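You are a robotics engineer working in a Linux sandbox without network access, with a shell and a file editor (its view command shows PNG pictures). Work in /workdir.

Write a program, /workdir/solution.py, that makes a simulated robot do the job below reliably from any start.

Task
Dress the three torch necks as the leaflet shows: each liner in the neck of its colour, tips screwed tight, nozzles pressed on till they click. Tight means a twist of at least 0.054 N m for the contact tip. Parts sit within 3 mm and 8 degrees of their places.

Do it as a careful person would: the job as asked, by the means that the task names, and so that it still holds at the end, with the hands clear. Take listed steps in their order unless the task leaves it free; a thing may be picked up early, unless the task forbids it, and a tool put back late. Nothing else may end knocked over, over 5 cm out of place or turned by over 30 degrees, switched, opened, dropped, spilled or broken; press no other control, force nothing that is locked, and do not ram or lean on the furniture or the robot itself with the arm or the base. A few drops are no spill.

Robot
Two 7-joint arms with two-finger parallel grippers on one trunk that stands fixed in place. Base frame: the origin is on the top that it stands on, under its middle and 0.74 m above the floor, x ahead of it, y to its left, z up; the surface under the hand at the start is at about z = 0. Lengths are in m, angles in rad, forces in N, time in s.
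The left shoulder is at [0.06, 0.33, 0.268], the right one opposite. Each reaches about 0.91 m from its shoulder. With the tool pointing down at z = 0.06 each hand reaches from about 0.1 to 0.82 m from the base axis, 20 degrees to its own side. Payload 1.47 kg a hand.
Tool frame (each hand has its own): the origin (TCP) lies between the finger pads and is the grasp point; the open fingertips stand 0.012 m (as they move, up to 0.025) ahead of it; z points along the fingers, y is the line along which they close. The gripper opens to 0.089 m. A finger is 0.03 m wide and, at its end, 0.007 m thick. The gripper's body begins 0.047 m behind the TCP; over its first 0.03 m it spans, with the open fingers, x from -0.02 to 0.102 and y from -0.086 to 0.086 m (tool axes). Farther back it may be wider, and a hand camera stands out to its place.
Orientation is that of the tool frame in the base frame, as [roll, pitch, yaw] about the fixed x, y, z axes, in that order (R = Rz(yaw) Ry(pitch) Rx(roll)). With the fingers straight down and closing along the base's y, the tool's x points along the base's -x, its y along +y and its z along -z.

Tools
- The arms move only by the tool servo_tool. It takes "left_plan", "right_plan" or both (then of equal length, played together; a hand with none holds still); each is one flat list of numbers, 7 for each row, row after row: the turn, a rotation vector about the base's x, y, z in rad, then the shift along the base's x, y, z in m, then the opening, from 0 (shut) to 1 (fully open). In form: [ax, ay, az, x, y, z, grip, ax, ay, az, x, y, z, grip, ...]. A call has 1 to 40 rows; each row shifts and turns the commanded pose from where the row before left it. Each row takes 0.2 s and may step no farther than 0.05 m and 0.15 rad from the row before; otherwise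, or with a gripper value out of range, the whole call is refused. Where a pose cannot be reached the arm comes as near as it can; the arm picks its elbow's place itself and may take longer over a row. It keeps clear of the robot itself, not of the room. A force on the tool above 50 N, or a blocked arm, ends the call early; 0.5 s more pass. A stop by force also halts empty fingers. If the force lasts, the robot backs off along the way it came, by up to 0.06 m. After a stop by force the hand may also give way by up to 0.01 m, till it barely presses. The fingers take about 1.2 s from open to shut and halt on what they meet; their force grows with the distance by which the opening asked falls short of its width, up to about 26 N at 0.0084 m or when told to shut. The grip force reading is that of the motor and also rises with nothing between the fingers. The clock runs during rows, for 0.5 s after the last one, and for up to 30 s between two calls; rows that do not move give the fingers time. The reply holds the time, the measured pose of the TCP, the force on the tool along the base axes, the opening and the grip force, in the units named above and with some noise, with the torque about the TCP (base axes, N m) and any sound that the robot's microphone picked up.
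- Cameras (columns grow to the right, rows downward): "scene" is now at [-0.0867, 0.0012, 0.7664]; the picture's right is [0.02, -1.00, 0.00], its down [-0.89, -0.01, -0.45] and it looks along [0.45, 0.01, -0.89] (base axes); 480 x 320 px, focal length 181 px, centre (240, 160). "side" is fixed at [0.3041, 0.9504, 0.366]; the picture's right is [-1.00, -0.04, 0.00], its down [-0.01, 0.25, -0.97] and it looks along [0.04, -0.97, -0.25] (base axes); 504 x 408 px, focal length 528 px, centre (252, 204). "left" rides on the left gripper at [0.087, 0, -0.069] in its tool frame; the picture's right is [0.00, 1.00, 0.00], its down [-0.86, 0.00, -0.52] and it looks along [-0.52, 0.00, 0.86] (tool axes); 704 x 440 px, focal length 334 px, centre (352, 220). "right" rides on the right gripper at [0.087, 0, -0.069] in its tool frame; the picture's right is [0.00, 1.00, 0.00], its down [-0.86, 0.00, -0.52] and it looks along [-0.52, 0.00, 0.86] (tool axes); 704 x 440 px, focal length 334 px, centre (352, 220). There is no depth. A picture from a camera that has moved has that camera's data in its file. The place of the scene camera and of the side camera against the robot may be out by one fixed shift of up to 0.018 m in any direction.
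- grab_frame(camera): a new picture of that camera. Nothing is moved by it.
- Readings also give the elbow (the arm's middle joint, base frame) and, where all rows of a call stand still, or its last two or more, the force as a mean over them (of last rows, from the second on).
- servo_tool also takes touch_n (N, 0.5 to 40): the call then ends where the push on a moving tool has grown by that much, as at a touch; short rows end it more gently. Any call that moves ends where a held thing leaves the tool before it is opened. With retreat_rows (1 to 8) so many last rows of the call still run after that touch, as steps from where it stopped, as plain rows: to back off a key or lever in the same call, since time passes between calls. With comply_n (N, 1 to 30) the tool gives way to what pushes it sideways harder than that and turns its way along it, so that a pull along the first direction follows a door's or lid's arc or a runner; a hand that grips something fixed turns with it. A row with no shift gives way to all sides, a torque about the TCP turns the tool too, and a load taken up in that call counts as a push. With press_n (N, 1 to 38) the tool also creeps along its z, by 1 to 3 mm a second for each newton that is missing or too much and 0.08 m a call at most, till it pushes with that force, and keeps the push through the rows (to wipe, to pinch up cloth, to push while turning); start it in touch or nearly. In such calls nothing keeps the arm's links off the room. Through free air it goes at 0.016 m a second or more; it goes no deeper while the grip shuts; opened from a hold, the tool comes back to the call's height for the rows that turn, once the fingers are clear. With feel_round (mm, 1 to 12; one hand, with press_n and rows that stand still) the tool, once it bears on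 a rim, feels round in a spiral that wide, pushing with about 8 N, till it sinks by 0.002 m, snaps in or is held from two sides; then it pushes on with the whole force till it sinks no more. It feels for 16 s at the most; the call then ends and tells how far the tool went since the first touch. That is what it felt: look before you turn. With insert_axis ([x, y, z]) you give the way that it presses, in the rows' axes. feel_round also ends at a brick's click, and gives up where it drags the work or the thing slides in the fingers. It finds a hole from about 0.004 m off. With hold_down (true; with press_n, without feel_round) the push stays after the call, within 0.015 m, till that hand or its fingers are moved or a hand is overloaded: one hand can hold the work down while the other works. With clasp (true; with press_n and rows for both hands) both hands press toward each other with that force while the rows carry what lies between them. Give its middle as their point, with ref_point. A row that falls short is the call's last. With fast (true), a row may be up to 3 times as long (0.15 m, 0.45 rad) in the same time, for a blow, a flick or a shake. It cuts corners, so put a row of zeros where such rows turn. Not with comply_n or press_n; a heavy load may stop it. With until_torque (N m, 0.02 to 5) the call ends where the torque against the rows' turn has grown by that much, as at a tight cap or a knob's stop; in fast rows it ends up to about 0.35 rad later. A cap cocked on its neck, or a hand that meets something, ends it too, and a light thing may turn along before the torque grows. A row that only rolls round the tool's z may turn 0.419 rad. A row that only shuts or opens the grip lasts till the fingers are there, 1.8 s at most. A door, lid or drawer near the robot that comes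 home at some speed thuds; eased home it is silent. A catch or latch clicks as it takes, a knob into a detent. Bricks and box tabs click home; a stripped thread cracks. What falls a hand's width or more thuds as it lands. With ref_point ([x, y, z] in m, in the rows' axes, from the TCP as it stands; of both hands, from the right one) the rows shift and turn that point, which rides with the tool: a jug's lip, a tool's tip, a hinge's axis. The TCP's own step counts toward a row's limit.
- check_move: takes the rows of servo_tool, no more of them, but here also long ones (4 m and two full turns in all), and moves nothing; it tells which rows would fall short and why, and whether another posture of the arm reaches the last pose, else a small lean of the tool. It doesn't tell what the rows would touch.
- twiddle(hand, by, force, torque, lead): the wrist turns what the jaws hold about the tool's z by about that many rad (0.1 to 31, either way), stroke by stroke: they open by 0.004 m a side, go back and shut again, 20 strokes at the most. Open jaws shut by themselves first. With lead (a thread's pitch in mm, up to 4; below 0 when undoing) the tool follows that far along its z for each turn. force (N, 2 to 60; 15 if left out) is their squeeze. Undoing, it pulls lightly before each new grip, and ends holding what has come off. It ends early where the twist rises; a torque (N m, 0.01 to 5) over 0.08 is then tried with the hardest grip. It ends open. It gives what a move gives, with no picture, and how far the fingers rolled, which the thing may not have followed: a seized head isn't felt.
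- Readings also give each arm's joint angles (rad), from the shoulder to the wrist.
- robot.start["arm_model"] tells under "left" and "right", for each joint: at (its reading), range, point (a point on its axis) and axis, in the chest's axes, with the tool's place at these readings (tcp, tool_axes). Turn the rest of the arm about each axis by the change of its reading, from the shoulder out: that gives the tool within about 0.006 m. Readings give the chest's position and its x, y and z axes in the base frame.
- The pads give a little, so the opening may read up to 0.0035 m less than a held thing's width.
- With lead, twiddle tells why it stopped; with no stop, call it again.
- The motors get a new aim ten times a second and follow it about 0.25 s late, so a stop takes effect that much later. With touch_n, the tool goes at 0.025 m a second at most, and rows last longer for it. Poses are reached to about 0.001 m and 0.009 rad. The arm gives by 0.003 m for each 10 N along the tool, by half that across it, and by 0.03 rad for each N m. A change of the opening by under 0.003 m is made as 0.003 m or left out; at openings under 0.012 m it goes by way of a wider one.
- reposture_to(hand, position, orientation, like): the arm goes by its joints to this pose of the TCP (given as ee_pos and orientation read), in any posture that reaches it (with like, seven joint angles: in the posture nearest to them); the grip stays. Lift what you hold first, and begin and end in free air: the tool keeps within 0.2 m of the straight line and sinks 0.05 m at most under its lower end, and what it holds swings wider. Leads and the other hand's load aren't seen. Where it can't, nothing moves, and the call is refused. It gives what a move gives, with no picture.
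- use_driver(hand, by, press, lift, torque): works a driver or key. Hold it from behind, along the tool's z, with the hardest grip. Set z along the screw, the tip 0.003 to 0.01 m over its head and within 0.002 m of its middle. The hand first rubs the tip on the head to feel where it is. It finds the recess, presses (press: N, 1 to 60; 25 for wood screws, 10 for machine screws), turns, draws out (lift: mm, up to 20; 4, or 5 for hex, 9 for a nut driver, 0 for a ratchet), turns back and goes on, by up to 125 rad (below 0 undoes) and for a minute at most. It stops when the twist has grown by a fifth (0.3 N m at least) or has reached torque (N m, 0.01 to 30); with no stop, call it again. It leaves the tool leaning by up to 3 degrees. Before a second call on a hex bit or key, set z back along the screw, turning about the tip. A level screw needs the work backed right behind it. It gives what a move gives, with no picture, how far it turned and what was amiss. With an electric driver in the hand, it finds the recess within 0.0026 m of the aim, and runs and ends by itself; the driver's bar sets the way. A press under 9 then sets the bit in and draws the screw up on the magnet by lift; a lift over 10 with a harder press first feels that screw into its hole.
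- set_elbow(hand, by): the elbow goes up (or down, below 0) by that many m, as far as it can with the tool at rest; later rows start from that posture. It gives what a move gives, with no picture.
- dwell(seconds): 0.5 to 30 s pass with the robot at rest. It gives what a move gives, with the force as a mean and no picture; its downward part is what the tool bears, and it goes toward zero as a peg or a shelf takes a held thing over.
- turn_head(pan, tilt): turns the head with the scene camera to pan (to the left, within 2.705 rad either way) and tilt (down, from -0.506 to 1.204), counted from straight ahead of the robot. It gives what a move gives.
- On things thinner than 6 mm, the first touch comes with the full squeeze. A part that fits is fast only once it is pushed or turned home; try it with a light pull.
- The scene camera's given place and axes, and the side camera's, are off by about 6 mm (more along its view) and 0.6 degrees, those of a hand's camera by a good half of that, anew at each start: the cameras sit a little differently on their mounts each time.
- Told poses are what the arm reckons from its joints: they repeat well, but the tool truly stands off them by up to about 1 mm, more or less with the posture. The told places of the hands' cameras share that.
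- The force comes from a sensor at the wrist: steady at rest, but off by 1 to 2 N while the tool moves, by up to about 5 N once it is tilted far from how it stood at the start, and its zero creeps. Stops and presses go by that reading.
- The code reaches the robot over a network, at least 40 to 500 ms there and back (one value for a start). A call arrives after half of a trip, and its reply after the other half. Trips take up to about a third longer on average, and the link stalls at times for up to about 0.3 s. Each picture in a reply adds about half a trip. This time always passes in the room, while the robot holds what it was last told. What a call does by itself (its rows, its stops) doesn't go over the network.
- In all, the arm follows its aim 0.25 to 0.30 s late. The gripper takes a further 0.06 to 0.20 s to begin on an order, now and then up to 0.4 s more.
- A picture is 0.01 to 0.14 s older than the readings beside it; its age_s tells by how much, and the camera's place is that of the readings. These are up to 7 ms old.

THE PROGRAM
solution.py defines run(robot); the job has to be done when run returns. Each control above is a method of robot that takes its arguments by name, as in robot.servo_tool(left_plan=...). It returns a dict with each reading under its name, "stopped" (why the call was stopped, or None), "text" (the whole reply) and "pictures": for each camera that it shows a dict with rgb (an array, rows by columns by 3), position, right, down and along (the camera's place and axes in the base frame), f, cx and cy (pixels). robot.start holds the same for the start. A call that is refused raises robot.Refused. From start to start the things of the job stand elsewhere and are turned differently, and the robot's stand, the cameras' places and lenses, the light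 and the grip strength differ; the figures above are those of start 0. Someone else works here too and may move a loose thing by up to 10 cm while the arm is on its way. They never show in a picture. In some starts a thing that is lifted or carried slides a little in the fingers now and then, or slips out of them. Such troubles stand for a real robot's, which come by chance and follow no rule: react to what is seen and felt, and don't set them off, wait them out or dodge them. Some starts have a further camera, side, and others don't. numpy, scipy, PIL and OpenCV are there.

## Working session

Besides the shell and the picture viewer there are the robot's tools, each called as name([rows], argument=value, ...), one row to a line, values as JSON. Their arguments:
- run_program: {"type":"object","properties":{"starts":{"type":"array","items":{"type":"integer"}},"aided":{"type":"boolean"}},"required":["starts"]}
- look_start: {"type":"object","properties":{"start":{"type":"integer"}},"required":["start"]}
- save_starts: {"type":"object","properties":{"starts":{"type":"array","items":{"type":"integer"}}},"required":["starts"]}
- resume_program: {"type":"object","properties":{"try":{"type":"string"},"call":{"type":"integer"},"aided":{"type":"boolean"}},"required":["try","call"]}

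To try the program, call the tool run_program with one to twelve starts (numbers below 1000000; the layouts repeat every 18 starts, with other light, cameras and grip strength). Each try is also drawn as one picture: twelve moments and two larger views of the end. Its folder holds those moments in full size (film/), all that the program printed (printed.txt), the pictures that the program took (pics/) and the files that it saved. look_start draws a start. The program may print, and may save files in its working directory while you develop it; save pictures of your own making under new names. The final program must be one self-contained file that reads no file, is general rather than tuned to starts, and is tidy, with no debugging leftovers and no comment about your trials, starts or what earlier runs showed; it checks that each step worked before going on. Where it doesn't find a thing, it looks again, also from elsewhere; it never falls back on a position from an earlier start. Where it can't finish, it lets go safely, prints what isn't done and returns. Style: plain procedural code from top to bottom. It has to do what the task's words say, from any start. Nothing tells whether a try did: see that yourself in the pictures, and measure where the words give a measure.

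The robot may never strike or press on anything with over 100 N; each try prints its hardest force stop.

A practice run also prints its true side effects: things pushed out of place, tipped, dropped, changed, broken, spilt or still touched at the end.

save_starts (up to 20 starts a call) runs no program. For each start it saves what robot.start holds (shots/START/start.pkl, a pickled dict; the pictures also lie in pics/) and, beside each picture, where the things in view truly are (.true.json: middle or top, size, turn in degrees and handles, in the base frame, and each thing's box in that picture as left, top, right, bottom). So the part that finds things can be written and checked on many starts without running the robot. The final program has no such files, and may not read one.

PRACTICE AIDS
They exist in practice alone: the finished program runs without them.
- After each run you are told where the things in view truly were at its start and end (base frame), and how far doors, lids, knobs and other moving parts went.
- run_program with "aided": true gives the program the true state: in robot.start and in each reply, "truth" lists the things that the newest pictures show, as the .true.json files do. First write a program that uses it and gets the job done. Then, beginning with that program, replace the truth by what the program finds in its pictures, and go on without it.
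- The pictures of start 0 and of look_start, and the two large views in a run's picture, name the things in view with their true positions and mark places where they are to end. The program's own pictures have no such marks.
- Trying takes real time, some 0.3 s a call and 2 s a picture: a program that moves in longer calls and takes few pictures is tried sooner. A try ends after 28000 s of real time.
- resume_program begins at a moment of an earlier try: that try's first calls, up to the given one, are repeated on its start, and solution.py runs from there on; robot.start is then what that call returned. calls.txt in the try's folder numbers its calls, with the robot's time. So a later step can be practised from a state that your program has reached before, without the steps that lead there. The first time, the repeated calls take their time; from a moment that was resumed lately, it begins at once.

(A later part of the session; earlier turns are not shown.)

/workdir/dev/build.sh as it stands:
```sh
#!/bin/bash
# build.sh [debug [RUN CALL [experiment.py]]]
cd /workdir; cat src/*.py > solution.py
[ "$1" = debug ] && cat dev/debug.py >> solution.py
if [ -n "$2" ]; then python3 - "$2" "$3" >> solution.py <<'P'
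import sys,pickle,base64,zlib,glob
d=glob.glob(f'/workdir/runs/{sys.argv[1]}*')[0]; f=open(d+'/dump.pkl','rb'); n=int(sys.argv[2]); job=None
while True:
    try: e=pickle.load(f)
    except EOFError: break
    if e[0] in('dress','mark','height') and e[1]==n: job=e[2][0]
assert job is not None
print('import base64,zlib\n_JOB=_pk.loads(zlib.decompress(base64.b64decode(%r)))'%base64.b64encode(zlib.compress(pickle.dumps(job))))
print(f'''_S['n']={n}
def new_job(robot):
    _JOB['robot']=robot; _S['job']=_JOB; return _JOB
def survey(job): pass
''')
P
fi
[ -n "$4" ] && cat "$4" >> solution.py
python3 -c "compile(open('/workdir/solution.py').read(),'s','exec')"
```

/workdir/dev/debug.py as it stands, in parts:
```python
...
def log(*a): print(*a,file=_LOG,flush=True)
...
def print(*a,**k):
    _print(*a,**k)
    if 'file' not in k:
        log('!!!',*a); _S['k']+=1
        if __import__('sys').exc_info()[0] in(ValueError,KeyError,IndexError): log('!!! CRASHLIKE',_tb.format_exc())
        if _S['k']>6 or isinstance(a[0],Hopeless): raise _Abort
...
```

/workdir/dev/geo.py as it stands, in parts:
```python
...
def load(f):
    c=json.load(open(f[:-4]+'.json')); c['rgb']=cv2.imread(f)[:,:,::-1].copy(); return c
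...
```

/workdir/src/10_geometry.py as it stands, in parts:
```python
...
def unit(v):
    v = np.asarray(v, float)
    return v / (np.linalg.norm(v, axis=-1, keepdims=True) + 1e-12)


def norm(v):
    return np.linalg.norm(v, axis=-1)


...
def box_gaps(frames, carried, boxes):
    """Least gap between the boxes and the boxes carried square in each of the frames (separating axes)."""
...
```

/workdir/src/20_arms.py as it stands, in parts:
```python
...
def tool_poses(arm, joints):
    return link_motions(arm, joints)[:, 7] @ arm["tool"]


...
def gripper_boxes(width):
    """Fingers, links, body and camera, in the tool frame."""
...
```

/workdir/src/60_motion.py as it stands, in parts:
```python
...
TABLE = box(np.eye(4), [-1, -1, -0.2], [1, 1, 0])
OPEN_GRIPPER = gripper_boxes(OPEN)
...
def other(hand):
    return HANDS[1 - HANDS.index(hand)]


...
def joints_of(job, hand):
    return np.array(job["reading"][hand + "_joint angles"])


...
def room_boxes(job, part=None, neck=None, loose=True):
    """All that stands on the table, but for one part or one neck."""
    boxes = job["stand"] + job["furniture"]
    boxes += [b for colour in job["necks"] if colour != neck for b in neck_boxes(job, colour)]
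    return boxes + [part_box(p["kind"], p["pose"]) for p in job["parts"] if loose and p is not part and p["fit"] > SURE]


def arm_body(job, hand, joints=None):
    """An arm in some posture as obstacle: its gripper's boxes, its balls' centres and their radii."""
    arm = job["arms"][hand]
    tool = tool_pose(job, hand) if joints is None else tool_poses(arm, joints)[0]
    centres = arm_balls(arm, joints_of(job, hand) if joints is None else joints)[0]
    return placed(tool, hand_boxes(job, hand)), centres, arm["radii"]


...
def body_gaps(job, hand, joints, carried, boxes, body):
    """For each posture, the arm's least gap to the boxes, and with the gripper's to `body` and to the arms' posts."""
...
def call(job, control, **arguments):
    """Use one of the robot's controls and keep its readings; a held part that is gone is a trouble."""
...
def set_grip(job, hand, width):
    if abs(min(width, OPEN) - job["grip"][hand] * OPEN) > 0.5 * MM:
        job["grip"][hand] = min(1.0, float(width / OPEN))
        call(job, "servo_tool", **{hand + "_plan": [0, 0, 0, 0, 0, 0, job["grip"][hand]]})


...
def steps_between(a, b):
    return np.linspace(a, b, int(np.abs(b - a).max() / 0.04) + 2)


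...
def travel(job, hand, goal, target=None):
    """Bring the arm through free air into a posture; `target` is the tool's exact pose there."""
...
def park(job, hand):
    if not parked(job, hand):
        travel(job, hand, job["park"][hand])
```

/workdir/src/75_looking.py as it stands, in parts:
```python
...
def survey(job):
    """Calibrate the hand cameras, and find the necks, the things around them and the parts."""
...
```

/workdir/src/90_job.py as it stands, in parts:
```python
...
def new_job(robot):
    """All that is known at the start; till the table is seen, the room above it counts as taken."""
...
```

```bash
cd /workdir; ls runs/028_start87; sed -n 420,430p runs/028_start87/calls.txt | cut -c1-400; for r in 024 026 028; do echo $r; grep -h REFUSED runs/${r}_*/log.txt | sed 's/  */ /g; s/reposture_to REFUSED//' | cut -c1-200; done
```

```text
calls.txt
dump.pkl
film
film.png
log.txt
pics
printed.txt
solution.py
420 808.4 s reposture_to
421 811.1 s reposture_to
422 813.8 s reposture_to
423 816.1 s reposture_to
424 818.2 s servo_tool
425 819.6 s servo_tool
426 820.8 s servo_tool
427 823.2 s servo_tool
428 824.8 s servo_tool
429 826.4 s servo_tool
430 828.5 s reposture_to
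024
 240  it found no way there; nothing moved
 244  it found no way there; nothing moved
 489  it found no way there; nothing moved
 718  it found no way there; nothing moved
 552  it found no way there; nothing moved
 684  it found no way there; nothing moved
 751  it found no way there; nothing moved
 447  it found no way there; nothing moved
 451  it found no way there; nothing moved
 455  it found no way there; nothing moved
 596  it found no way there; nothing moved
 600  it found no way there; nothing moved
 640  it found no way there; nothing moved
 345  it found no way there; nothing moved
 440  it found no way there; nothing moved
 541  it found no way there; nothing moved
 608  it found no way there; nothing moved
 673  it found no way there; nothing moved
 451  it found no way there; nothing moved
 480  it found no way there; nothing moved
 484  it found no way there; nothing moved
 488  it found no way there; nothing moved
 566  it found no way there; nothing moved
 630  it found no way there; nothing moved
 713  it found no way there; nothing moved
 389  it found no way there; nothing moved
 514  it found no way there; nothing moved
 732  it found no way there; nothing moved
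 408  it found no way there; nothing moved
 412  it found no way there; nothing moved
026
 694  it found no way there; nothing moved
 698  it found no way there; nothing moved
 702  it found no way there; nothing moved
 706  it found no way there; nothing moved
 710  it found no way there; nothing moved
 392  it found no way there; nothing moved
 518  it found no way there; nothing moved
 666  it found no way there; nothing moved
 474  it found no way there; nothing moved
 478  it found no way there; nothing moved
 625  it found no way there; nothing moved
 629  it found no way there; nothing moved
 633  it found no way there; nothing moved
 637  it found no way there; nothing moved
 641  it found no way there; nothing moved
 320  it found no way there; nothing moved
 708  it found no way there; nothing moved
 662  it found no way there; nothing moved
 349  it found no way there; nothing moved
 584  it found no way there; nothing moved
 653  it found no way there; nothing moved
 728  it found no way there; nothing moved
 421  it found no way there; nothing moved
 487  it found no way there; nothing moved
 552  it found no way there; nothing moved
 620  it found no way there; nothing moved
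 689  it found no way there; nothing moved
 549  it found no way there; nothing moved
 950  it found no way there; nothing moved
 954  it found no way there; nothing moved
 959  it found no way there; nothing moved
 963  it found no way there; nothing moved
 967  it found no way there; nothing moved
 971  it found no way there; nothing moved
 975  it found no way there; nothing moved
 979  it found no way there; nothing moved
 983  it found no way there; nothing moved
 987  it found no way there; nothing moved
 991  it found no way there; nothing moved
 359  it found no way there; nothing moved
 420  it found no way there; nothing moved
 546  it found no way there; nothing moved
 611  it found no way there; nothing moved
 708  it found no way there; nothing moved
 663  it found no way there; nothing moved
028
 365  it found no way there; nothing moved [ 0.39 -0.28 -0.47 2.8 -2.21 -0.9 -0.78] [ 0.82 0.09 -0.17 2.12 -0.74 0.43 -1.55]
 369  it found no way there; nothing moved [-1.56 -0.97 1.56 1.56 -2.05 -0.93 0.31] [ 0.16 -0.15 0.52 1.7 -0.68 0.42 -0.66]
 374  it found no way there; nothing moved [-1.17 -0.5 0.89 0.86 -1.37 -0.59 0.57] [ 0.29 0.01 0.29 1.47 -0.45 0.53 -1.62]
 376  it found no way there; nothing moved [-1.38 -0.41 0.78 0.62 -1.57 -0.49 0.96] [ 0.29 -0.3 0. 2.77 -0. 0.67 1.09]
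 508  it found no way there; nothing moved [ 0.62 -0.37 -0.42 2.9 -1.82 -0.89 -0.86] [ 0.83 -0.13 -0.15 2.38 -0.61 0.39 -1.74]
 512  it found no way there; nothing moved [-1.33 -0.56 1.7 1.83 -2.48 -0.7 0.38] [ 0.16 -0.19 0.57 2.02 -0.83 0.45 -0.81]
 516  it found no way there; nothing moved [-1.3 -0.83 1.29 1.41 -2.21 -0.85 1.12] [ 0.17 -0.28 0.43 1.88 -0.74 0.4 2.06]
 523  it found no way there; nothing moved [-0.39 -0.35 0.81 1.97 -1.95 -0.36 2.7 ] [ 0.74 -0.31 0.26 2.49 -0.7 0.33 2.56]
 526  it found no way there; nothing moved [-0.66 -0.69 1.01 2.08 -1.57 -0.53 3.08] [ 1.28 -0.3 0. 2.77 0. 0.67 1.65]
 528  it found no way there; nothing moved [-0.61 -0.66 0.99 2.1 -1.57 -0.49 3.06] [ 1.28 -0.3 0. 2.77 0. 0.67 0.87]
 530  it found no way there; nothing moved [-0.56 -0.68 0.95 2.12 -1.56 -0.48 3.05] [ 1.28 -0.3 0. 2.77 0. 0.67 0.09]
 393  it found no way there; nothing moved [-0.81 -0.55 -1.09 0.93 0.54 2.09 0.62] [-1.07 -1.48 -1.18 0.87 -0.02 2.04 1.02]
 358  it found no way there; nothing moved [ 0.03 -0.33 0.33 2.56 -1.31 -0.42 -1.15] [ 0.81 -0.18 0. 2.31 0. 1.01 -2.2 ]
 363  it found no way there; nothing moved [-0.64 -0.54 1.12 1.96 -1.59 -0.52 -0.32] [ 0.81 -0.18 0. 2.31 0. 1.01 -1.41]
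 368  it found no way there; nothing moved [-0.61 -0.62 1.03 1.97 -1.51 -0.58 1.44] [ 0.81 -0.17 0. 2.31 -0. 1.01 2.52]
 371  it found no way there; nothing moved [-1.05 -1. 0.86 1.78 -1.58 -0.8 3.05] [ 1.06 -0.43 0. 2.73 0. 0.84 2.21]
 373  it found no way there; nothing moved [-1.05 -1.02 0.83 1.81 -1.54 -0.82 3.06] [ 1.07 -0.43 0. 2.73 0. 0.84 1.43]
 481  it found no way there; nothing moved [0.46 0.72 0.06 1.16 0.33 2.18 0.9 ] [-0.16 0.89 0.28 1.94 0.32 2.8 1.74]
 635  it found no way there; nothing moved [ 0.02 -0.38 0.33 2.56 -1.32 -0.39 -1.12] [ 0.39 -0.31 0.17 2.43 -0.66 0.35 -1.65]
 671  it found no way there; nothing moved [ 0.52 -0.04 0.18 1.05 0.49 1.56 0.56] [1.22 0.61 0. 1.64 0.16 0.82 0.49]
 424  it found no way there; nothing moved [ 0.52 -0.04 0.16 2.56 -1.28 -0.37 -0.66] [ 0.55 -0.24 0.07 2.55 -0.64 0.34 -1.54]
 428  it found no way there; nothing moved [-1.14 -0.7 1.38 2.1 -2.17 -0.72 0.23] [ 0. -0.53 0.46 2.39 -0.73 0.46 -1.01]
 434  it found no way there; nothing moved [-0.78 -0.7 0.79 2.05 -2.01 -0.54 1.18] [ 0.12 -0.53 0.26 2.37 -0.68 0.52 2.1 ]
 442  it found no way there; nothing moved [-0.6 -0. 0.52 2.26 -1.14 -0.41 2.58] [ 1.3 -0.2 0. 2.68 0. 0.66 2.5 ]
 516  it found no way there; nothing moved [ 0.86 0.17 0.11 2.69 -0.28 -0.49 -1.48] [ 1.07 -0.24 0.11 2.59 0.77 0.02 -2.32]
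 577  it found no way there; nothing moved [ 0.63 0.15 0.18 2.71 -0.48 -0.5 -1.43] [ 0.71 -0.15 0.06 2.2 -0.16 0.83 -1.9 ]
 478  it found no way there; nothing moved [-0.69 0.23 0.22 1.76 -0.23 2.21 0.5 ] [ 0.19 0.8 0.46 1.46 -0.45 3.01 0.99]
 646  it found no way there; nothing moved [ 0.49 -0.42 -0.44 2.66 -2.38 -0.96 -0.41] [ 0.72 -0.28 -0.16 2.39 -0.8 0.41 -1.66]
 650  it found no way there; nothing moved [-1.17 -0.57 1.37 1.88 -2.44 -0.67 0.28] [ 0.15 -0.33 0.46 2.14 -0.81 0.5 -0.91]
 654  it found no way there; nothing moved [-1.31 -0.93 1.09 1.57 -2.14 -0.91 0.94] [ 0.11 -0.45 0.36 2.03 -0.71 0.42 1.93]
 658  it found no way there; nothing moved [-1.41 -1.09 0.59 1.55 -1.57 -0.92 3.06] [ 0.1 -0.38 0. 2.8 0. 0.72 2.46]
 327  it found no way there; nothing moved [ 0.84 0.19 0.13 2.7 -0.24 -0.55 -1.52] [ 1.09 -0.23 0.13 2.57 1.04 -0.01 -2.56]
 390  it found no way there; nothing moved [-0.38 -0.26 0.52 2.81 -1.85 -1. -0.86] [ 0.57 0.12 0.18 2.09 -0.61 0.41 -1.69]
 394  it found no way there; nothing moved [-1.56 -0.95 1.62 1.48 -2.01 -0.98 0.27] [ 0.18 -0.11 0.54 1.64 -0.67 0.42 -0.79]
 399  it found no way there; nothing moved [-1.11 -0.49 0.8 0.85 -1.26 -0.55 1.76] [ 0.31 0.04 0.26 1.42 -0.42 0.55 2.35]
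 523  it found no way there; nothing moved [ 0.05 -0.27 0.38 2.44 -1.31 -0.39 -1.11] [ 0.51 -0.11 0.18 2.21 -0.66 0.36 -1.64]
 662  it found no way there; nothing moved [ 0.85 0.16 0.11 2.7 -0.29 -0.49 -1.47] [ 0.99 -0.37 0.11 2.55 0.43 0.22 -2.02]
 459  it found no way there; nothing moved [-0.8 -0.23 0.4 2.75 -2.08 -0.36 1.8 ] [-0.4 -0.22 0.21 2.7 -0.51 0.32 1.32]
 465  it found no way there; nothing moved [-1.66 -0.8 1.12 2.34 -1.22 -0.56 2.46] [-0.92 -0.3 0.77 2.55 0.37 0.46 1.27]
 584  it found no way there; nothing moved [ 1.51 0.31 0.02 2.13 -0.13 0.58 -2.55] [ 1.37 0.18 0.01 2.29 0.62 0.54 -1.47]
 608  it found no way there; nothing moved [ 0.52 -0.43 -0.45 2.65 -2.4 -0.95 -0.37] [ 0.81 -0.14 -0.16 2.24 -0.8 0.42 -1.47]
 612  it found no way there; nothing moved [-1.32 -0.68 1.5 1.7 -2.31 -0.75 0.43] [ 0.18 -0.22 0.5 1.92 -0.77 0.48 -0.68]
 616  it found no way there; nothing moved [-1.46 -0.89 1.1 1.25 -2.01 -1.01 1.29] [-0.66 -0.59 0.74 1.51 -1.34 -0.31 1.67]
 620  it found no way there; nothing moved [-0.81 -0.66 0.73 1.48 -1.34 -0.42 1.8 ] [ 0.14 -0.29 0.37 1.77 -0.67 0.4 2.05]
 245  it found no way there; nothing moved [-1.54 -0.34 -0.05 2.06 -0.02 1.42 0.02] [-1.28 -1.06 -0.09 2.04 -0.07 1.84 -1.5 ]
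 307  it found no way there; nothing moved [ 0.26 -0.49 0.26 1.13 -0.59 1.22 -0.17] [-0.07 -1.09 0.37 1.22 -1.02 0.86 -0.47]
 340  it found no way there; nothing moved [ 0.04 -0.19 0.37 2.56 -1.26 -0.32 -1.28] [ 0.49 -0.09 0.17 2.34 -0.63 0.36 -1.76]
 421  it found no way there; nothing moved [ 0.07 -0.24 0.3 2.52 -1.28 -0.42 -1.13] [ 0.51 -0.1 0.15 2.3 -0.64 0.31 -1.56]
 651  it found no way there; nothing moved [-0.06 -0.59 0.73 2.64 -1.66 -0.68 -0.01] [ 0.59 -0.2 0.25 2.24 -0.55 0.5 -1.34]
 655  it found no way there; nothing moved [-1.17 -0.83 1.36 1.67 -2.16 -0.95 0.67] [ 0.23 -0.27 0.45 1.91 -0.72 0.42 -0.59]
 659  it found no way there; nothing moved [-1.43 -0.84 1.06 1.2 -1.96 -1.02 1.42] [-0.64 -0.55 0.71 1.48 -1.31 -0.31 1.76]
 663  it found no way there; nothing moved [-0.84 -0.62 0.72 1.39 -1.41 -0.43 2.02] [ 0.15 -0.27 0.35 1.76 -0.65 0.39 2.1 ]
```

```bash
cd /workdir; cat > dev/t.py <<'E'
exec(open('dev/load.py').read())
for d in sorted(glob.glob('runs/028_*')):
    L=open(d+'/log.txt').read().split('\n')
    with open(d+'/dump.pkl','rb') as f: job=pickle.load(f)[2][0]
    for i,l in enumerate(L):
        if 'REFUSED' in l:
            a,b=[np.array(s.split(),float) for s in re.findall(r'\[([^\]]*)\]',l)]
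            h={'l':'left','r':'right'}[L[i+1].split()[2]]; arm=job['arms'][h]
            Q=np.linspace(a,b,41); T=tool_poses(arm,Q); P=T[:,:3,3]
            u=unit(P[-1]-P[0]); t=np.clip((P-P[0])@u,0,norm(P[-1]-P[0])); dev=norm(P-P[0]-np.outer(t,u)).max(); sink=min(P[0,2],P[-1,2])-P[:,2].min()
            print(d[-2:],l.split()[0],h[0],a,b,'dev %.3f sink %.3f dist %.2f z %.2f %.2f'%(dev,sink,norm(P[-1]-P[0]),P[0,2],P[-1,2]),'cross' if a[5]*b[5]<0 else '')
E
python3 dev/t.py | sed 's/  */ /g'
```

```text
82 365 r [ 0.39 -0.28 -0.47 2.8 -2.21 -0.9 -0.78] [ 0.82 0.09 -0.17 2.12 -0.74 0.43 -1.55] dev 0.045 sink 0.000 dist 0.34 z 0.19 0.24 cross
82 369 r [-1.56 -0.97 1.56 1.56 -2.05 -0.93 0.31] [ 0.16 -0.15 0.52 1.7 -0.68 0.42 -0.66] dev 0.159 sink 0.000 dist 0.38 z 0.24 0.62 cross
82 374 r [-1.17 -0.5 0.89 0.86 -1.37 -0.59 0.57] [ 0.29 0.01 0.29 1.47 -0.45 0.53 -1.62] dev 0.225 sink 0.000 dist 0.42 z 0.93 0.64 cross
82 376 r [-1.38 -0.41 0.78 0.62 -1.57 -0.49 0.96] [ 0.29 -0.3 0. 2.77 -0. 0.67 1.09] dev 0.333 sink 0.000 dist 0.93 z 1.00 0.10 cross
82 508 l [ 0.62 -0.37 -0.42 2.9 -1.82 -0.89 -0.86] [ 0.83 -0.13 -0.15 2.38 -0.61 0.39 -1.74] dev 0.011 sink 0.000 dist 0.26 z 0.24 0.23 cross
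82 512 l [-1.33 -0.56 1.7 1.83 -2.48 -0.7 0.38] [ 0.16 -0.19 0.57 2.02 -0.83 0.45 -0.81] dev 0.087 sink 0.000 dist 0.23 z 0.23 0.45 cross
82 516 l [-1.3 -0.83 1.29 1.41 -2.21 -0.85 1.12] [ 0.17 -0.28 0.43 1.88 -0.74 0.4 2.06] dev 0.189 sink 0.000 dist 0.16 z 0.44 0.59 cross
82 523 l [-0.39 -0.35 0.81 1.97 -1.95 -0.36 2.7 ] [ 0.74 -0.31 0.26 2.49 -0.7 0.33 2.56] dev 0.045 sink 0.000 dist 0.23 z 0.46 0.27 cross
82 526 l [-0.66 -0.69 1.01 2.08 -1.57 -0.53 3.08] [ 1.28 -0.3 0. 2.77 0. 0.67 1.65] dev 0.059 sink 0.000 dist 0.45 z 0.43 0.10 cross
82 528 l [-0.61 -0.66 0.99 2.1 -1.57 -0.49 3.06] [ 1.28 -0.3 0. 2.77 0. 0.67 0.87] dev 0.049 sink 0.000 dist 0.45 z 0.43 0.10 cross
82 530 l [-0.56 -0.68 0.95 2.12 -1.56 -0.48 3.05] [ 1.28 -0.3 0. 2.77 0. 0.67 0.09] dev 0.044 sink 0.000 dist 0.45 z 0.44 0.10 cross
83 393 l [-0.81 -0.55 -1.09 0.93 0.54 2.09 0.62] [-1.07 -1.48 -1.18 0.87 -0.02 2.04 1.02] dev 0.073 sink 0.000 dist 0.55 z 0.72 0.44 
84 358 l [ 0.03 -0.33 0.33 2.56 -1.31 -0.42 -1.15] [ 0.81 -0.18 0. 2.31 0. 1.01 -2.2 ] dev 0.069 sink 0.000 dist 0.14 z 0.30 0.20 cross
84 363 l [-0.64 -0.54 1.12 1.96 -1.59 -0.52 -0.32] [ 0.81 -0.18 0. 2.31 0. 1.01 -1.41] dev 0.156 sink 0.000 dist 0.31 z 0.45 0.20 cross
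84 368 l [-0.61 -0.62 1.03 1.97 -1.51 -0.58 1.44] [ 0.81 -0.17 0. 2.31 -0. 1.01 2.52] dev 0.165 sink 0.000 dist 0.34 z 0.48 0.20 cross
84 371 l [-1.05 -1. 0.86 1.78 -1.58 -0.8 3.05] [ 1.06 -0.43 0. 2.73 0. 0.84 2.21] dev 0.157 sink 0.000 dist 0.50 z 0.55 0.14 cross
84 373 l [-1.05 -1.02 0.83 1.81 -1.54 -0.82 3.06] [ 1.07 -0.43 0. 2.73 0. 0.84 1.43] dev 0.155 sink 0.000 dist 0.50 z 0.56 0.14 cross
84 481 l [0.46 0.72 0.06 1.16 0.33 2.18 0.9 ] [-0.16 0.89 0.28 1.94 0.32 2.8 1.74] dev 0.038 sink 0.017 dist 0.26 z 0.23 0.28 
84 635 r [ 0.02 -0.38 0.33 2.56 -1.32 -0.39 -1.12] [ 0.39 -0.31 0.17 2.43 -0.66 0.35 -1.65] dev 0.027 sink 0.000 dist 0.07 z 0.32 0.31 cross
84 671 l [ 0.52 -0.04 0.18 1.05 0.49 1.56 0.56] [1.22 0.61 0. 1.64 0.16 0.82 0.49] dev 0.095 sink 0.000 dist 0.62 z 0.67 0.08 
87 424 r [ 0.52 -0.04 0.16 2.56 -1.28 -0.37 -0.66] [ 0.55 -0.24 0.07 2.55 -0.64 0.34 -1.54] dev 0.031 sink 0.000 dist 0.19 z 0.19 0.21 cross
87 428 r [-1.14 -0.7 1.38 2.1 -2.17 -0.72 0.23] [ 0. -0.53 0.46 2.39 -0.73 0.46 -1.01] dev 0.122 sink 0.000 dist 0.21 z 0.22 0.40 cross
87 434 r [-0.78 -0.7 0.79 2.05 -2.01 -0.54 1.18] [ 0.12 -0.53 0.26 2.37 -0.68 0.52 2.1 ] dev 0.099 sink 0.000 dist 0.10 z 0.46 0.42 cross
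87 442 r [-0.6 -0. 0.52 2.26 -1.14 -0.41 2.58] [ 1.3 -0.2 0. 2.68 0. 0.66 2.5 ] dev 0.125 sink 0.000 dist 0.58 z 0.33 0.10 cross
87 516 r [ 0.86 0.17 0.11 2.69 -0.28 -0.49 -1.48] [ 1.07 -0.24 0.11 2.59 0.77 0.02 -2.32] dev 0.035 sink 0.000 dist 0.13 z 0.12 0.24 cross
87 577 r [ 0.63 0.15 0.18 2.71 -0.48 -0.5 -1.43] [ 0.71 -0.15 0.06 2.2 -0.16 0.83 -1.9 ] dev 0.049 sink 0.000 dist 0.19 z 0.12 0.26 cross
88 478 r [-0.69 0.23 0.22 1.76 -0.23 2.21 0.5 ] [ 0.19 0.8 0.46 1.46 -0.45 3.01 0.99] dev 0.016 sink 0.000 dist 0.29 z 0.29 0.35 
88 646 r [ 0.49 -0.42 -0.44 2.66 -2.38 -0.96 -0.41] [ 0.72 -0.28 -0.16 2.39 -0.8 0.41 -1.66] dev 0.037 sink 0.000 dist 0.28 z 0.24 0.30 cross
88 650 r [-1.17 -0.57 1.37 1.88 -2.44 -0.67 0.28] [ 0.15 -0.33 0.46 2.14 -0.81 0.5 -0.91] dev 0.091 sink 0.000 dist 0.15 z 0.30 0.45 cross
88 654 r [-1.31 -0.93 1.09 1.57 -2.14 -0.91 0.94] [ 0.11 -0.45 0.36 2.03 -0.71 0.42 1.93] dev 0.173 sink 0.000 dist 0.15 z 0.45 0.59 cross
88 658 r [-1.41 -1.09 0.59 1.55 -1.57 -0.92 3.06] [ 0.1 -0.38 0. 2.8 0. 0.72 2.46] dev 0.304 sink 0.000 dist 0.64 z 0.68 0.11 cross
89 327 r [ 0.84 0.19 0.13 2.7 -0.24 -0.55 -1.52] [ 1.09 -0.23 0.13 2.57 1.04 -0.01 -2.56] dev 0.046 sink 0.000 dist 0.12 z 0.12 0.24 
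89 390 l [-0.38 -0.26 0.52 2.81 -1.85 -1. -0.86] [ 0.57 0.12 0.18 2.09 -0.61 0.41 -1.69] dev 0.034 sink 0.000 dist 0.31 z 0.19 0.24 cross
89 394 l [-1.56 -0.95 1.62 1.48 -2.01 -0.98 0.27] [ 0.18 -0.11 0.54 1.64 -0.67 0.42 -0.79] dev 0.181 sink 0.000 dist 0.39 z 0.24 0.63 cross
89 399 l [-1.11 -0.49 0.8 0.85 -1.26 -0.55 1.76] [ 0.31 0.04 0.26 1.42 -0.42 0.55 2.35] dev 0.234 sink 0.000 dist 0.47 z 0.97 0.64 cross
89 523 l [ 0.05 -0.27 0.38 2.44 -1.31 -0.39 -1.11] [ 0.51 -0.11 0.18 2.21 -0.66 0.36 -1.64] dev 0.026 sink 0.000 dist 0.07 z 0.33 0.32 cross
89 662 r [ 0.85 0.16 0.11 2.7 -0.29 -0.49 -1.47] [ 0.99 -0.37 0.11 2.55 0.43 0.22 -2.02] dev 0.036 sink 0.000 dist 0.18 z 0.12 0.29 cross
90 459 r [-0.8 -0.23 0.4 2.75 -2.08 -0.36 1.8 ] [-0.4 -0.22 0.21 2.7 -0.51 0.32 1.32] dev 0.036 sink 0.000 dist 0.12 z 0.10 0.13 cross
90 465 r [-1.66 -0.8 1.12 2.34 -1.22 -0.56 2.46] [-0.92 -0.3 0.77 2.55 0.37 0.46 1.27] dev 0.087 sink 0.000 dist 0.19 z 0.34 0.18 cross
90 584 l [ 1.51 0.31 0.02 2.13 -0.13 0.58 -2.55] [ 1.37 0.18 0.01 2.29 0.62 0.54 -1.47] dev 0.004 sink 0.000 dist 0.05 z 0.08 0.10 
90 608 r [ 0.52 -0.43 -0.45 2.65 -2.4 -0.95 -0.37] [ 0.81 -0.14 -0.16 2.24 -0.8 0.42 -1.47] dev 0.027 sink 0.000 dist 0.31 z 0.24 0.31 cross
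90 612 r [-1.32 -0.68 1.5 1.7 -2.31 -0.75 0.43] [ 0.18 -0.22 0.5 1.92 -0.77 0.48 -0.68] dev 0.115 sink 0.000 dist 0.21 z 0.31 0.52 cross
90 616 r [-1.46 -0.89 1.1 1.25 -2.01 -1.01 1.29] [-0.66 -0.59 0.74 1.51 -1.34 -0.31 1.67] dev 0.061 sink 0.000 dist 0.33 z 0.52 0.82 
90 620 r [-0.81 -0.66 0.73 1.48 -1.34 -0.42 1.8 ] [ 0.14 -0.29 0.37 1.77 -0.67 0.4 2.05] dev 0.094 sink 0.000 dist 0.23 z 0.83 0.66 cross
91 245 r [-1.54 -0.34 -0.05 2.06 -0.02 1.42 0.02] [-1.28 -1.06 -0.09 2.04 -0.07 1.84 -1.5 ] dev 0.030 sink 0.000 dist 0.27 z 0.34 0.50 
91 307 l [ 0.26 -0.49 0.26 1.13 -0.59 1.22 -0.17] [-0.07 -1.09 0.37 1.22 -1.02 0.86 -0.47] dev 0.063 sink 0.000 dist 0.45 z 0.90 1.01 
93 340 r [ 0.04 -0.19 0.37 2.56 -1.26 -0.32 -1.28] [ 0.49 -0.09 0.17 2.34 -0.63 0.36 -1.76] dev 0.013 sink 0.000 dist 0.05 z 0.24 0.24 cross
93 421 l [ 0.07 -0.24 0.3 2.52 -1.28 -0.42 -1.13] [ 0.51 -0.1 0.15 2.3 -0.64 0.31 -1.56] dev 0.024 sink 0.000 dist 0.06 z 0.30 0.27 cross
93 651 l [-0.06 -0.59 0.73 2.64 -1.66 -0.68 -0.01] [ 0.59 -0.2 0.25 2.24 -0.55 0.5 -1.34] dev 0.071 sink 0.000 dist 0.22 z 0.24 0.32 cross
93 655 l [-1.17 -0.83 1.36 1.67 -2.16 -0.95 0.67] [ 0.23 -0.27 0.45 1.91 -0.72 0.42 -0.59] dev 0.160 sink 0.000 dist 0.25 z 0.32 0.56 cross
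93 659 l [-1.43 -0.84 1.06 1.2 -1.96 -1.02 1.42] [-0.64 -0.55 0.71 1.48 -1.31 -0.31 1.76] dev 0.060 sink 0.000 dist 0.30 z 0.56 0.85 
93 663 l [-0.84 -0.62 0.72 1.39 -1.41 -0.43 2.02] [ 0.15 -0.27 0.35 1.76 -0.65 0.39 2.1 ] dev 0.097 sink 0.000 dist 0.25 z 0.85 0.66 cross
```

```bash
cd /workdir; cat > dev/x8.py <<'E'
def _run(robot):
    job=new_job(robot); park(job,'right'); h='left'; arm=job['arms'][h]; rnd=np.random.default_rng(1); out=[]
    boxes=room_boxes(job); body=arm_body(job,'right')
    lo=np.array([-1.2,-.6,-.7,1.5,-2.5,-1.0,-2.5]); hi=np.array([.6,.3,.7,2.7,2.5,1.0,2.5])
    for k in range(330):
        a=joints_of(job,h)
        for _ in range(3000):
            b=a+rnd.uniform(-1,1,7)*[.6,.3,.4,.5,1.3,1.2,1.3]*rnd.choice([.4,1])
            if k and ((b<np.minimum(lo,a))|(b>np.maximum(hi,a))).any(): continue
            P=steps_between(a,b)
            if min(box_gaps(tool_poses(arm,P),OPEN_GRIPPER,boxes+[TABLE]).min(),body_gaps(job,h,P,OPEN_GRIPPER,boxes,body).min())>.05: break
        else: log('stuck'); break
        T=tool_poses(arm,b)[0]
        try:
            call(job,'reposture_to',hand=h,position=T[:3,3].tolist(),like=b.tolist(),orientation=Rotation.from_matrix(T[:3,:3]).as_euler('xyz').tolist()); why=''
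        except Refusal as e: why=str(e)
        out.append((a,b,joints_of(job,h),why,job['reading']['clock'],job['reading']['text']))
    _pk.dump((arm,out),open('probe.pkl','wb'))
E
dev/build.sh debug "" "" dev/x8.py
```

```text
(no output)
```

run_program(starts=[3], aided=true)

```text
start 3: the program ran to its end; ended at 627 s after 333 calls; force stops 0; side effects: none; picture: runs/029_start3/film.png
truly, at the start (base frame, m): blue wire liner middle [0.405, 0.2, 0.029], turned -90.0 degrees; insulator ring middle [0.341, 0.164, 0.006], turned -113.0 degrees; gas diffuser middle [0.152, 0.36, 0.007], turned 75.0 degrees; red wire liner middle [0.405, 0.15, 0.029], turned -90.0 degrees; insulator ring middle [0.222, -0.077, 0.006], turned 162.0 degrees; gas diffuser middle [0.195, 0.007, 0.007], turned -133.0 degrees; yellow wire liner middle [0.405, 0.25, 0.029], turned -90.0 degrees; insulator ring middle [0.348, 0.299, 0.006], turned 113.0 degrees; gas diffuser middle [0.172, 0.305, 0.007], turned 117.0 degrees; contact tip middle [0.439, 0.028, 0.006], turned 2.0 degrees; plated nozzle middle [0.106, -0.158, 0.013], turned 6.0 degrees; contact tip middle [0.214, -0.293, 0.006], turned -45.0 degrees; plated nozzle middle [0.457, -0.128, 0.013], turned 109.0 degrees; contact tip middle [0.242, -0.16, 0.006], turned -170.0 degrees; plated nozzle middle [0.426, -0.245, 0.013], turned -23.0 degrees; leaflet middle [0.622, -0.075, 0.133], turned -81.0 degrees
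truly, at the end (base frame, m): blue wire liner middle [0.405, 0.2, 0.029], turned -90.0 degrees; insulator ring middle [0.341, 0.164, 0.006], turned -113.0 degrees; gas diffuser middle [0.152, 0.36, 0.007], turned 75.0 degrees; red wire liner middle [0.405, 0.15, 0.029], turned -90.0 degrees; insulator ring middle [0.222, -0.077, 0.006], turned 162.0 degrees; gas diffuser middle [0.195, 0.007, 0.007], turned -133.0 degrees; yellow wire liner middle [0.405, 0.25, 0.029], turned -90.0 degrees; insulator ring middle [0.348, 0.299, 0.006], turned 113.0 degrees; gas diffuser middle [0.172, 0.305, 0.007], turned 117.0 degrees; contact tip middle [0.439, 0.028, 0.006], turned 2.0 degrees; plated nozzle middle [0.106, -0.158, 0.013], turned 6.0 degrees; contact tip middle [0.214, -0.293, 0.006], turned -45.0 degrees; plated nozzle middle [0.457, -0.128, 0.013], turned 109.0 degrees; contact tip middle [0.242, -0.16, 0.006], turned -170.0 degrees; plated nozzle middle [0.426, -0.245, 0.013], turned -23.0 degrees; leaflet middle [0.622, -0.075, 0.133], turned -81.0 degrees
```

```bash
cd /workdir; cat > dev/t.py <<'E'
exec(open('dev/load.py').read())
arm,out=pickle.load(open('runs/029_start3/probe.pkl','rb'))
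print(len(out),sum(bool(o[3]) for o in out),sum(o[0][5]*o[1][5]<0 for o in out))
print(out[5][5][:1500])
for a,b,c,why,t,tx in out:
    if why or np.abs(c-b).max()>.15: print(a.round(2),b.round(2),c.round(2) if not why else why[:60])
print('accepted crossing')
for a,b,c,why,t,tx in [o for o in out if not o[3] and o[0][5]*o[1][5]<0][:25]: print(a.round(2),b.round(2),np.abs(c-b).max().round(2))
E
python3 dev/t.py | sed 's/  */ /g'
```

```text
330 0 49
clock: 17.0
left_ee_pos: [0.4707, 0.1366, 0.5603]
left_orientation: [-2.321, 0.194, -2.524]
left_ft_force: [-0.1, -0.1, -0.2]
left_ft_torque: [-0.01, -0.01, 0.01]
left_grip_width: 0.0887
left_gripper_force: 0.0
left_joint angles: [0.6, -0.527, -0.201, 1.937, 0.232, 0.946, -2.285]
left_elbow: [-0.019, 0.3969, 0.547]
right_ee_pos: [0.0498, -0.7099, 0.3398]
right_orientation: [-3.14, 0.003, -1.597]
right_ft_force: [0.0, -0.3, -0.1]
right_ft_torque: [0.04, 0.0, 0.0]
right_grip_width: 0.0887
right_gripper_force: 0.1
right_joint angles: [-1.546, -0.332, -0.044, 2.054, -0.012, 1.422, 0.012]
right_elbow: [0.0571, -0.2841, 0.562]
chest position: [-0.0001, 0.0002, 0.268]
chest axes: [[1.0, 0.0, 0.0], [0.0, 1.0, 0.0], [0.0, 0.0, 1.0]]
head pan, tilt: [-0.059, 1.121]
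[ 0.49 -0.46 -0.19 2.31 -0.51 -0.47 -1.69] [ 0.54 -0.49 -0.21 2.22 -0.27 -0.14 -1.85] [ 0.58 -0.49 -0.27 2.2 -0.52 -0.13 -1.65]
[-0.81 0.06 -0.43 2.3 1.42 -0.37 0.07] [-1.2 -0.03 -0.28 2.04 2.31 -0.35 0.45] [-0.92 -0.04 -0.54 2.05 2.24 -0.36 0.52]
[-1.07 -0.44 -0.57 1.83 1.69 -0.62 0.98] [-0.69 -0.49 -0.65 2.03 0.55 -0.71 0.07] [-0.26 -0.67 -0.77 1.96 0.68 -0.86 -0.35]
[-0.37 -0.3 -0.05 1.65 2.11 -0.63 0.83] [-0.18 -0.59 -0.05 2.13 1.58 0.48 1.63] [ 0.99 -0.74 -0.75 1.72 2.84 -0.35 -0.13]
[-0.57 -0.06 -0.47 1.61 0.26 -0.01 1.04] [-0.35 -0. -0.59 1.63 0.18 -0.34 1.21] [-0.52 -0. -0.44 1.63 0.15 -0.34 1.25]
[-0.73 0.03 -0.21 1.52 0.68 0.42 1.83] [-0.53 0.11 -0.34 1.66 0.49 0.42 1.39] [-0.68 0.1 -0.18 1.67 0.46 0.41 1.41]
[-0.76 -0.11 -0.42 1.79 1.65 0.64 2.32] [-0.55 -0.04 -0.49 1.81 1.5 0.36 2.26] [-0.71 -0.03 -0.34 1.81 1.5 0.38 2.26]
[-0.44 -0.18 -0.57 1.77 1.33 -0.63 1.12] [-0.55 0.02 -0.41 2.06 0.84 -0.95 1.94] [-1.32 -0.28 0.13 2.05 -2.29 0.57 -1.29]
[-0.74 -0.37 0.07 1.95 -1.93 -0.58 0.82] [-0.93 -0.28 0.21 1.86 -2.32 -0.2 0.88] [-0.87 -0.28 0.13 1.9 -2.15 -0.2 0.7 ]
accepted crossing
[-0.5 -0.34 -0.44 1.87 -0.94 0.48 -2.11] [ 0.05 -0.39 -0.18 1.77 -1.28 -0.4 -1.15] 0.02
[ 0.58 -0.49 -0.27 2.2 -0.52 -0.13 -1.65] [ 0.37 -0.46 0.09 1.84 0.34 0.42 -0.43] 0.03
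[-0.09 -0.42 0.54 2.2 -1.82 0.04 -2. ] [-0.08 -0.33 0.54 2.13 -1.42 -0.21 -1.95] 0.05
[-0.06 -0.32 0.52 2.12 -1.47 -0.2 -1.91] [ 0.38 -0.54 0.37 2.03 -0.76 0.24 -1.82] 0.04
[ 0.39 -0.58 0.35 2.14 -0.98 0.07 -2.29] [ 0.21 -0.59 0.44 2.1 -1.35 -0.25 -1.82] 0.01
[ 0.38 -0.39 0.54 2.1 -1.93 -0.23 -2.09] [ 0.19 -0.38 0.63 2.13 -2.2 0.06 -2.08] 0.02
[ 0.19 -0.38 0.62 2.14 -2.18 0.06 -2.09] [ 0.23 -0.28 0.68 1.98 -1.98 -0.14 -1.79] 0.01
[ 0.18 -0.37 0.61 1.79 -2.1 -0.27 -1.95] [-0.05 -0.39 0.66 1.72 -2.03 0.02 -1.92] 0.01
[-0.04 -0.39 0.66 1.72 -2.03 0.02 -1.92] [ 0.16 -0.32 0.68 1.55 -2.06 -0.43 -1.45] 0.01
[-0.77 -0.41 -0.54 1.75 0.98 -0.38 -0.89] [-0.78 -0.47 -0.27 2.04 0.52 0.78 -2.07] 0.01
[-0.87 -0.24 -0.55 2.18 1.76 0.36 -0.87] [-0.96 -0.04 -0.33 2.11 1.22 -0.57 0.31] 0.11
[-0.76 -0.05 -0.39 1.92 1.65 -0.32 0.69] [-0.91 -0.01 -0.41 1.85 1.24 0.14 0.78] 0.07
[-0.95 -0.21 -0.46 1.8 0.56 0.01 0.2 ] [-0.86 -0.22 -0.5 1.7 0.76 -0.32 0.47] 0.05
[-0.64 -0.2 -0.66 1.88 0.44 -0.1 0.94] [-0.66 -0.19 -0.63 1.82 0.76 0.15 0.58] 0.01
[-0.66 -0.19 -0.64 1.81 0.75 0.16 0.58] [-1. -0.32 -0.58 1.75 0.96 -0.47 1.25] 0.03
[-0.56 -0.47 -0.51 2.29 -0.13 -0.23 0.23] [-0.65 -0.54 -0.52 2.39 0.31 0.21 0.27] 0.01
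[-0.94 -0.54 -0.7 2.22 0.31 0.31 0.5 ] [-1.09 -0.46 -0.69 2.27 0.69 -0.12 0.1 ] 0.02
[-1.02 -0.56 -0.55 2.43 0.47 -0.52 0.39] [-0.52 -0.47 -0.54 2.28 0.21 0.26 1. ] 0.02
[ 0.11 -0.42 -0.24 1.6 2.19 0.37 2.16] [ 0.32 -0.42 -0.38 1.62 2.07 -0.01 2.45] 0.02
[-0.37 -0.3 -0.05 1.65 2.11 -0.63 0.83] [-0.18 -0.59 -0.05 2.13 1.58 0.48 1.63] 1.76
[ 0.92 -0.71 -0.64 1.76 2.43 -0.03 0.26] [ 0.66 -0.66 -0.68 1.72 1.76 0.79 0.86] 0.01
[ 0.21 -0.44 -0.48 1.82 2.45 0.14 0.35] [ 0.31 -0.45 -0.63 1.7 2.34 -0.2 0.18] 0.0
[-0.31 -0.38 -0.06 2.16 0.87 -0.26 1.36] [-0.83 -0.1 -0.43 1.8 -0.25 0.03 1.32] 0.04
[-0.85 -0.09 -0.41 1.8 -0.21 0.03 1.28] [-0.64 -0.06 -0.39 1.61 0.26 -0.01 1.04] 0.07
[-0.64 0.04 -0.44 1.52 -0.25 -0.23 1.3 ] [-0.76 0.1 -0.42 1.51 -0.3 0.18 0.8 ] 0.01
```

```bash
cd /workdir; python3 - <<'E'
import glob,re
C=[]
for d in sorted(glob.glob('runs/028_*')):
    L=open(d+'/log.txt').read().split('\n')
    for i,l in enumerate(L):
        if 'REFUSED' in l:
            a,b=[[float(x) for x in s.split()] for s in re.findall(r'\[([^\]]*)\]',l)]
            C.append(({'l':'left','r':'right'}[L[i+1].split()[2]],a,b,d[-2:]+'_'+l.split()[0]))
open('dev/x8.py','w').write('_C='+repr(C)+'''
def _run(robot):
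    job=new_job(robot); survey(job); out=[]
    def go(h,b,**k):
        T=tool_poses(job['arms'][h],b)[0]
        try:
            call(job,'reposture_to',hand=h,position=T[:3,3].tolist(),orientation=Rotation.from_matrix(T[:3,:3]).as_euler('xyz').tolist(),**k); job['aim'][h]=T; return joints_of(job,h).round(2)
        except Refusal as e: return 'REF'
    for h,a,b,tag in _C:
        a,b=np.array(a),np.array(b); arm=job['arms'][h]
        P=steps_between(a,b); G=gripper_boxes(.012); boxes=room_boxes(job)
        try:
            park(job,other(h)); set_grip(job,h,.012)
            if min(box_gaps(tool_poses(arm,P),G,boxes+[TABLE]).min(),body_gaps(job,h,P,G,boxes,arm_body(job,other(h))).min())<.02 or a[1]<-.6 or a[6]>3: continue
            travel(job,h,a)
            c=joints_of(job,h).round(2)
            log('CASE',tag,h,a,b,'from',np.abs(c-a).max().round(2),'->',go(h,b,like=b.tolist()))
        except Trouble as e: log('CASE',tag,'trouble',e)
''')
E
dev/build.sh debug "" "" dev/x8.py
```

```text
(no output)
```

run_program(starts=[3], aided=true)

```text
start 3: the program ran to its end; ended at 337 s after 131 calls; force stops 0; side effects: none; picture: runs/030_start3/film.png
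truly, at the start (base frame, m): blue wire liner middle [0.405, 0.2, 0.029], turned -90.0 degrees; insulator ring middle [0.341, 0.164, 0.006], turned -113.0 degrees; gas diffuser middle [0.152, 0.36, 0.007], turned 75.0 degrees; red wire liner middle [0.405, 0.15, 0.029], turned -90.0 degrees; insulator ring middle [0.222, -0.077, 0.006], turned 162.0 degrees; gas diffuser middle [0.195, 0.007, 0.007], turned -133.0 degrees; yellow wire liner middle [0.405, 0.25, 0.029], turned -90.0 degrees; insulator ring middle [0.348, 0.299, 0.006], turned 113.0 degrees; gas diffuser middle [0.172, 0.305, 0.007], turned 117.0 degrees; contact tip middle [0.439, 0.028, 0.006], turned 2.0 degrees; plated nozzle middle [0.106, -0.158, 0.013], turned 6.0 degrees; contact tip middle [0.214, -0.293, 0.006], turned -45.0 degrees; plated nozzle middle [0.457, -0.128, 0.013], turned 109.0 degrees; contact tip middle [0.242, -0.16, 0.006], turned -170.0 degrees; plated nozzle middle [0.426, -0.245, 0.013], turned -23.0 degrees; leaflet middle [0.622, -0.075, 0.133], turned -81.0 degrees
truly, at the end (base frame, m): blue wire liner middle [0.405, 0.2, 0.029], turned -90.0 degrees; insulator ring middle [0.341, 0.164, 0.006], turned -113.0 degrees; gas diffuser middle [0.152, 0.36, 0.007], turned 75.0 degrees; red wire liner middle [0.405, 0.15, 0.029], turned -90.0 degrees; insulator ring middle [0.222, -0.077, 0.006], turned 162.0 degrees; gas diffuser middle [0.195, 0.007, 0.007], turned -133.0 degrees; yellow wire liner middle [0.405, 0.25, 0.029], turned -90.0 degrees; insulator ring middle [0.348, 0.299, 0.006], turned 113.0 degrees; gas diffuser middle [0.172, 0.305, 0.007], turned 117.0 degrees; contact tip middle [0.439, 0.028, 0.006], turned 2.0 degrees; plated nozzle middle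 [0.106, -0.158, 0.013], turned 6.0 degrees; contact tip middle [0.214, -0.293, 0.006], turned -45.0 degrees; plated nozzle middle [0.457, -0.128, 0.013], turned 109.0 degrees; contact tip middle [0.242, -0.16, 0.006], turned -170.0 degrees; plated nozzle middle [0.426, -0.245, 0.013], turned -23.0 degrees; leaflet middle [0.622, -0.075, 0.133], turned -81.0 degrees
```

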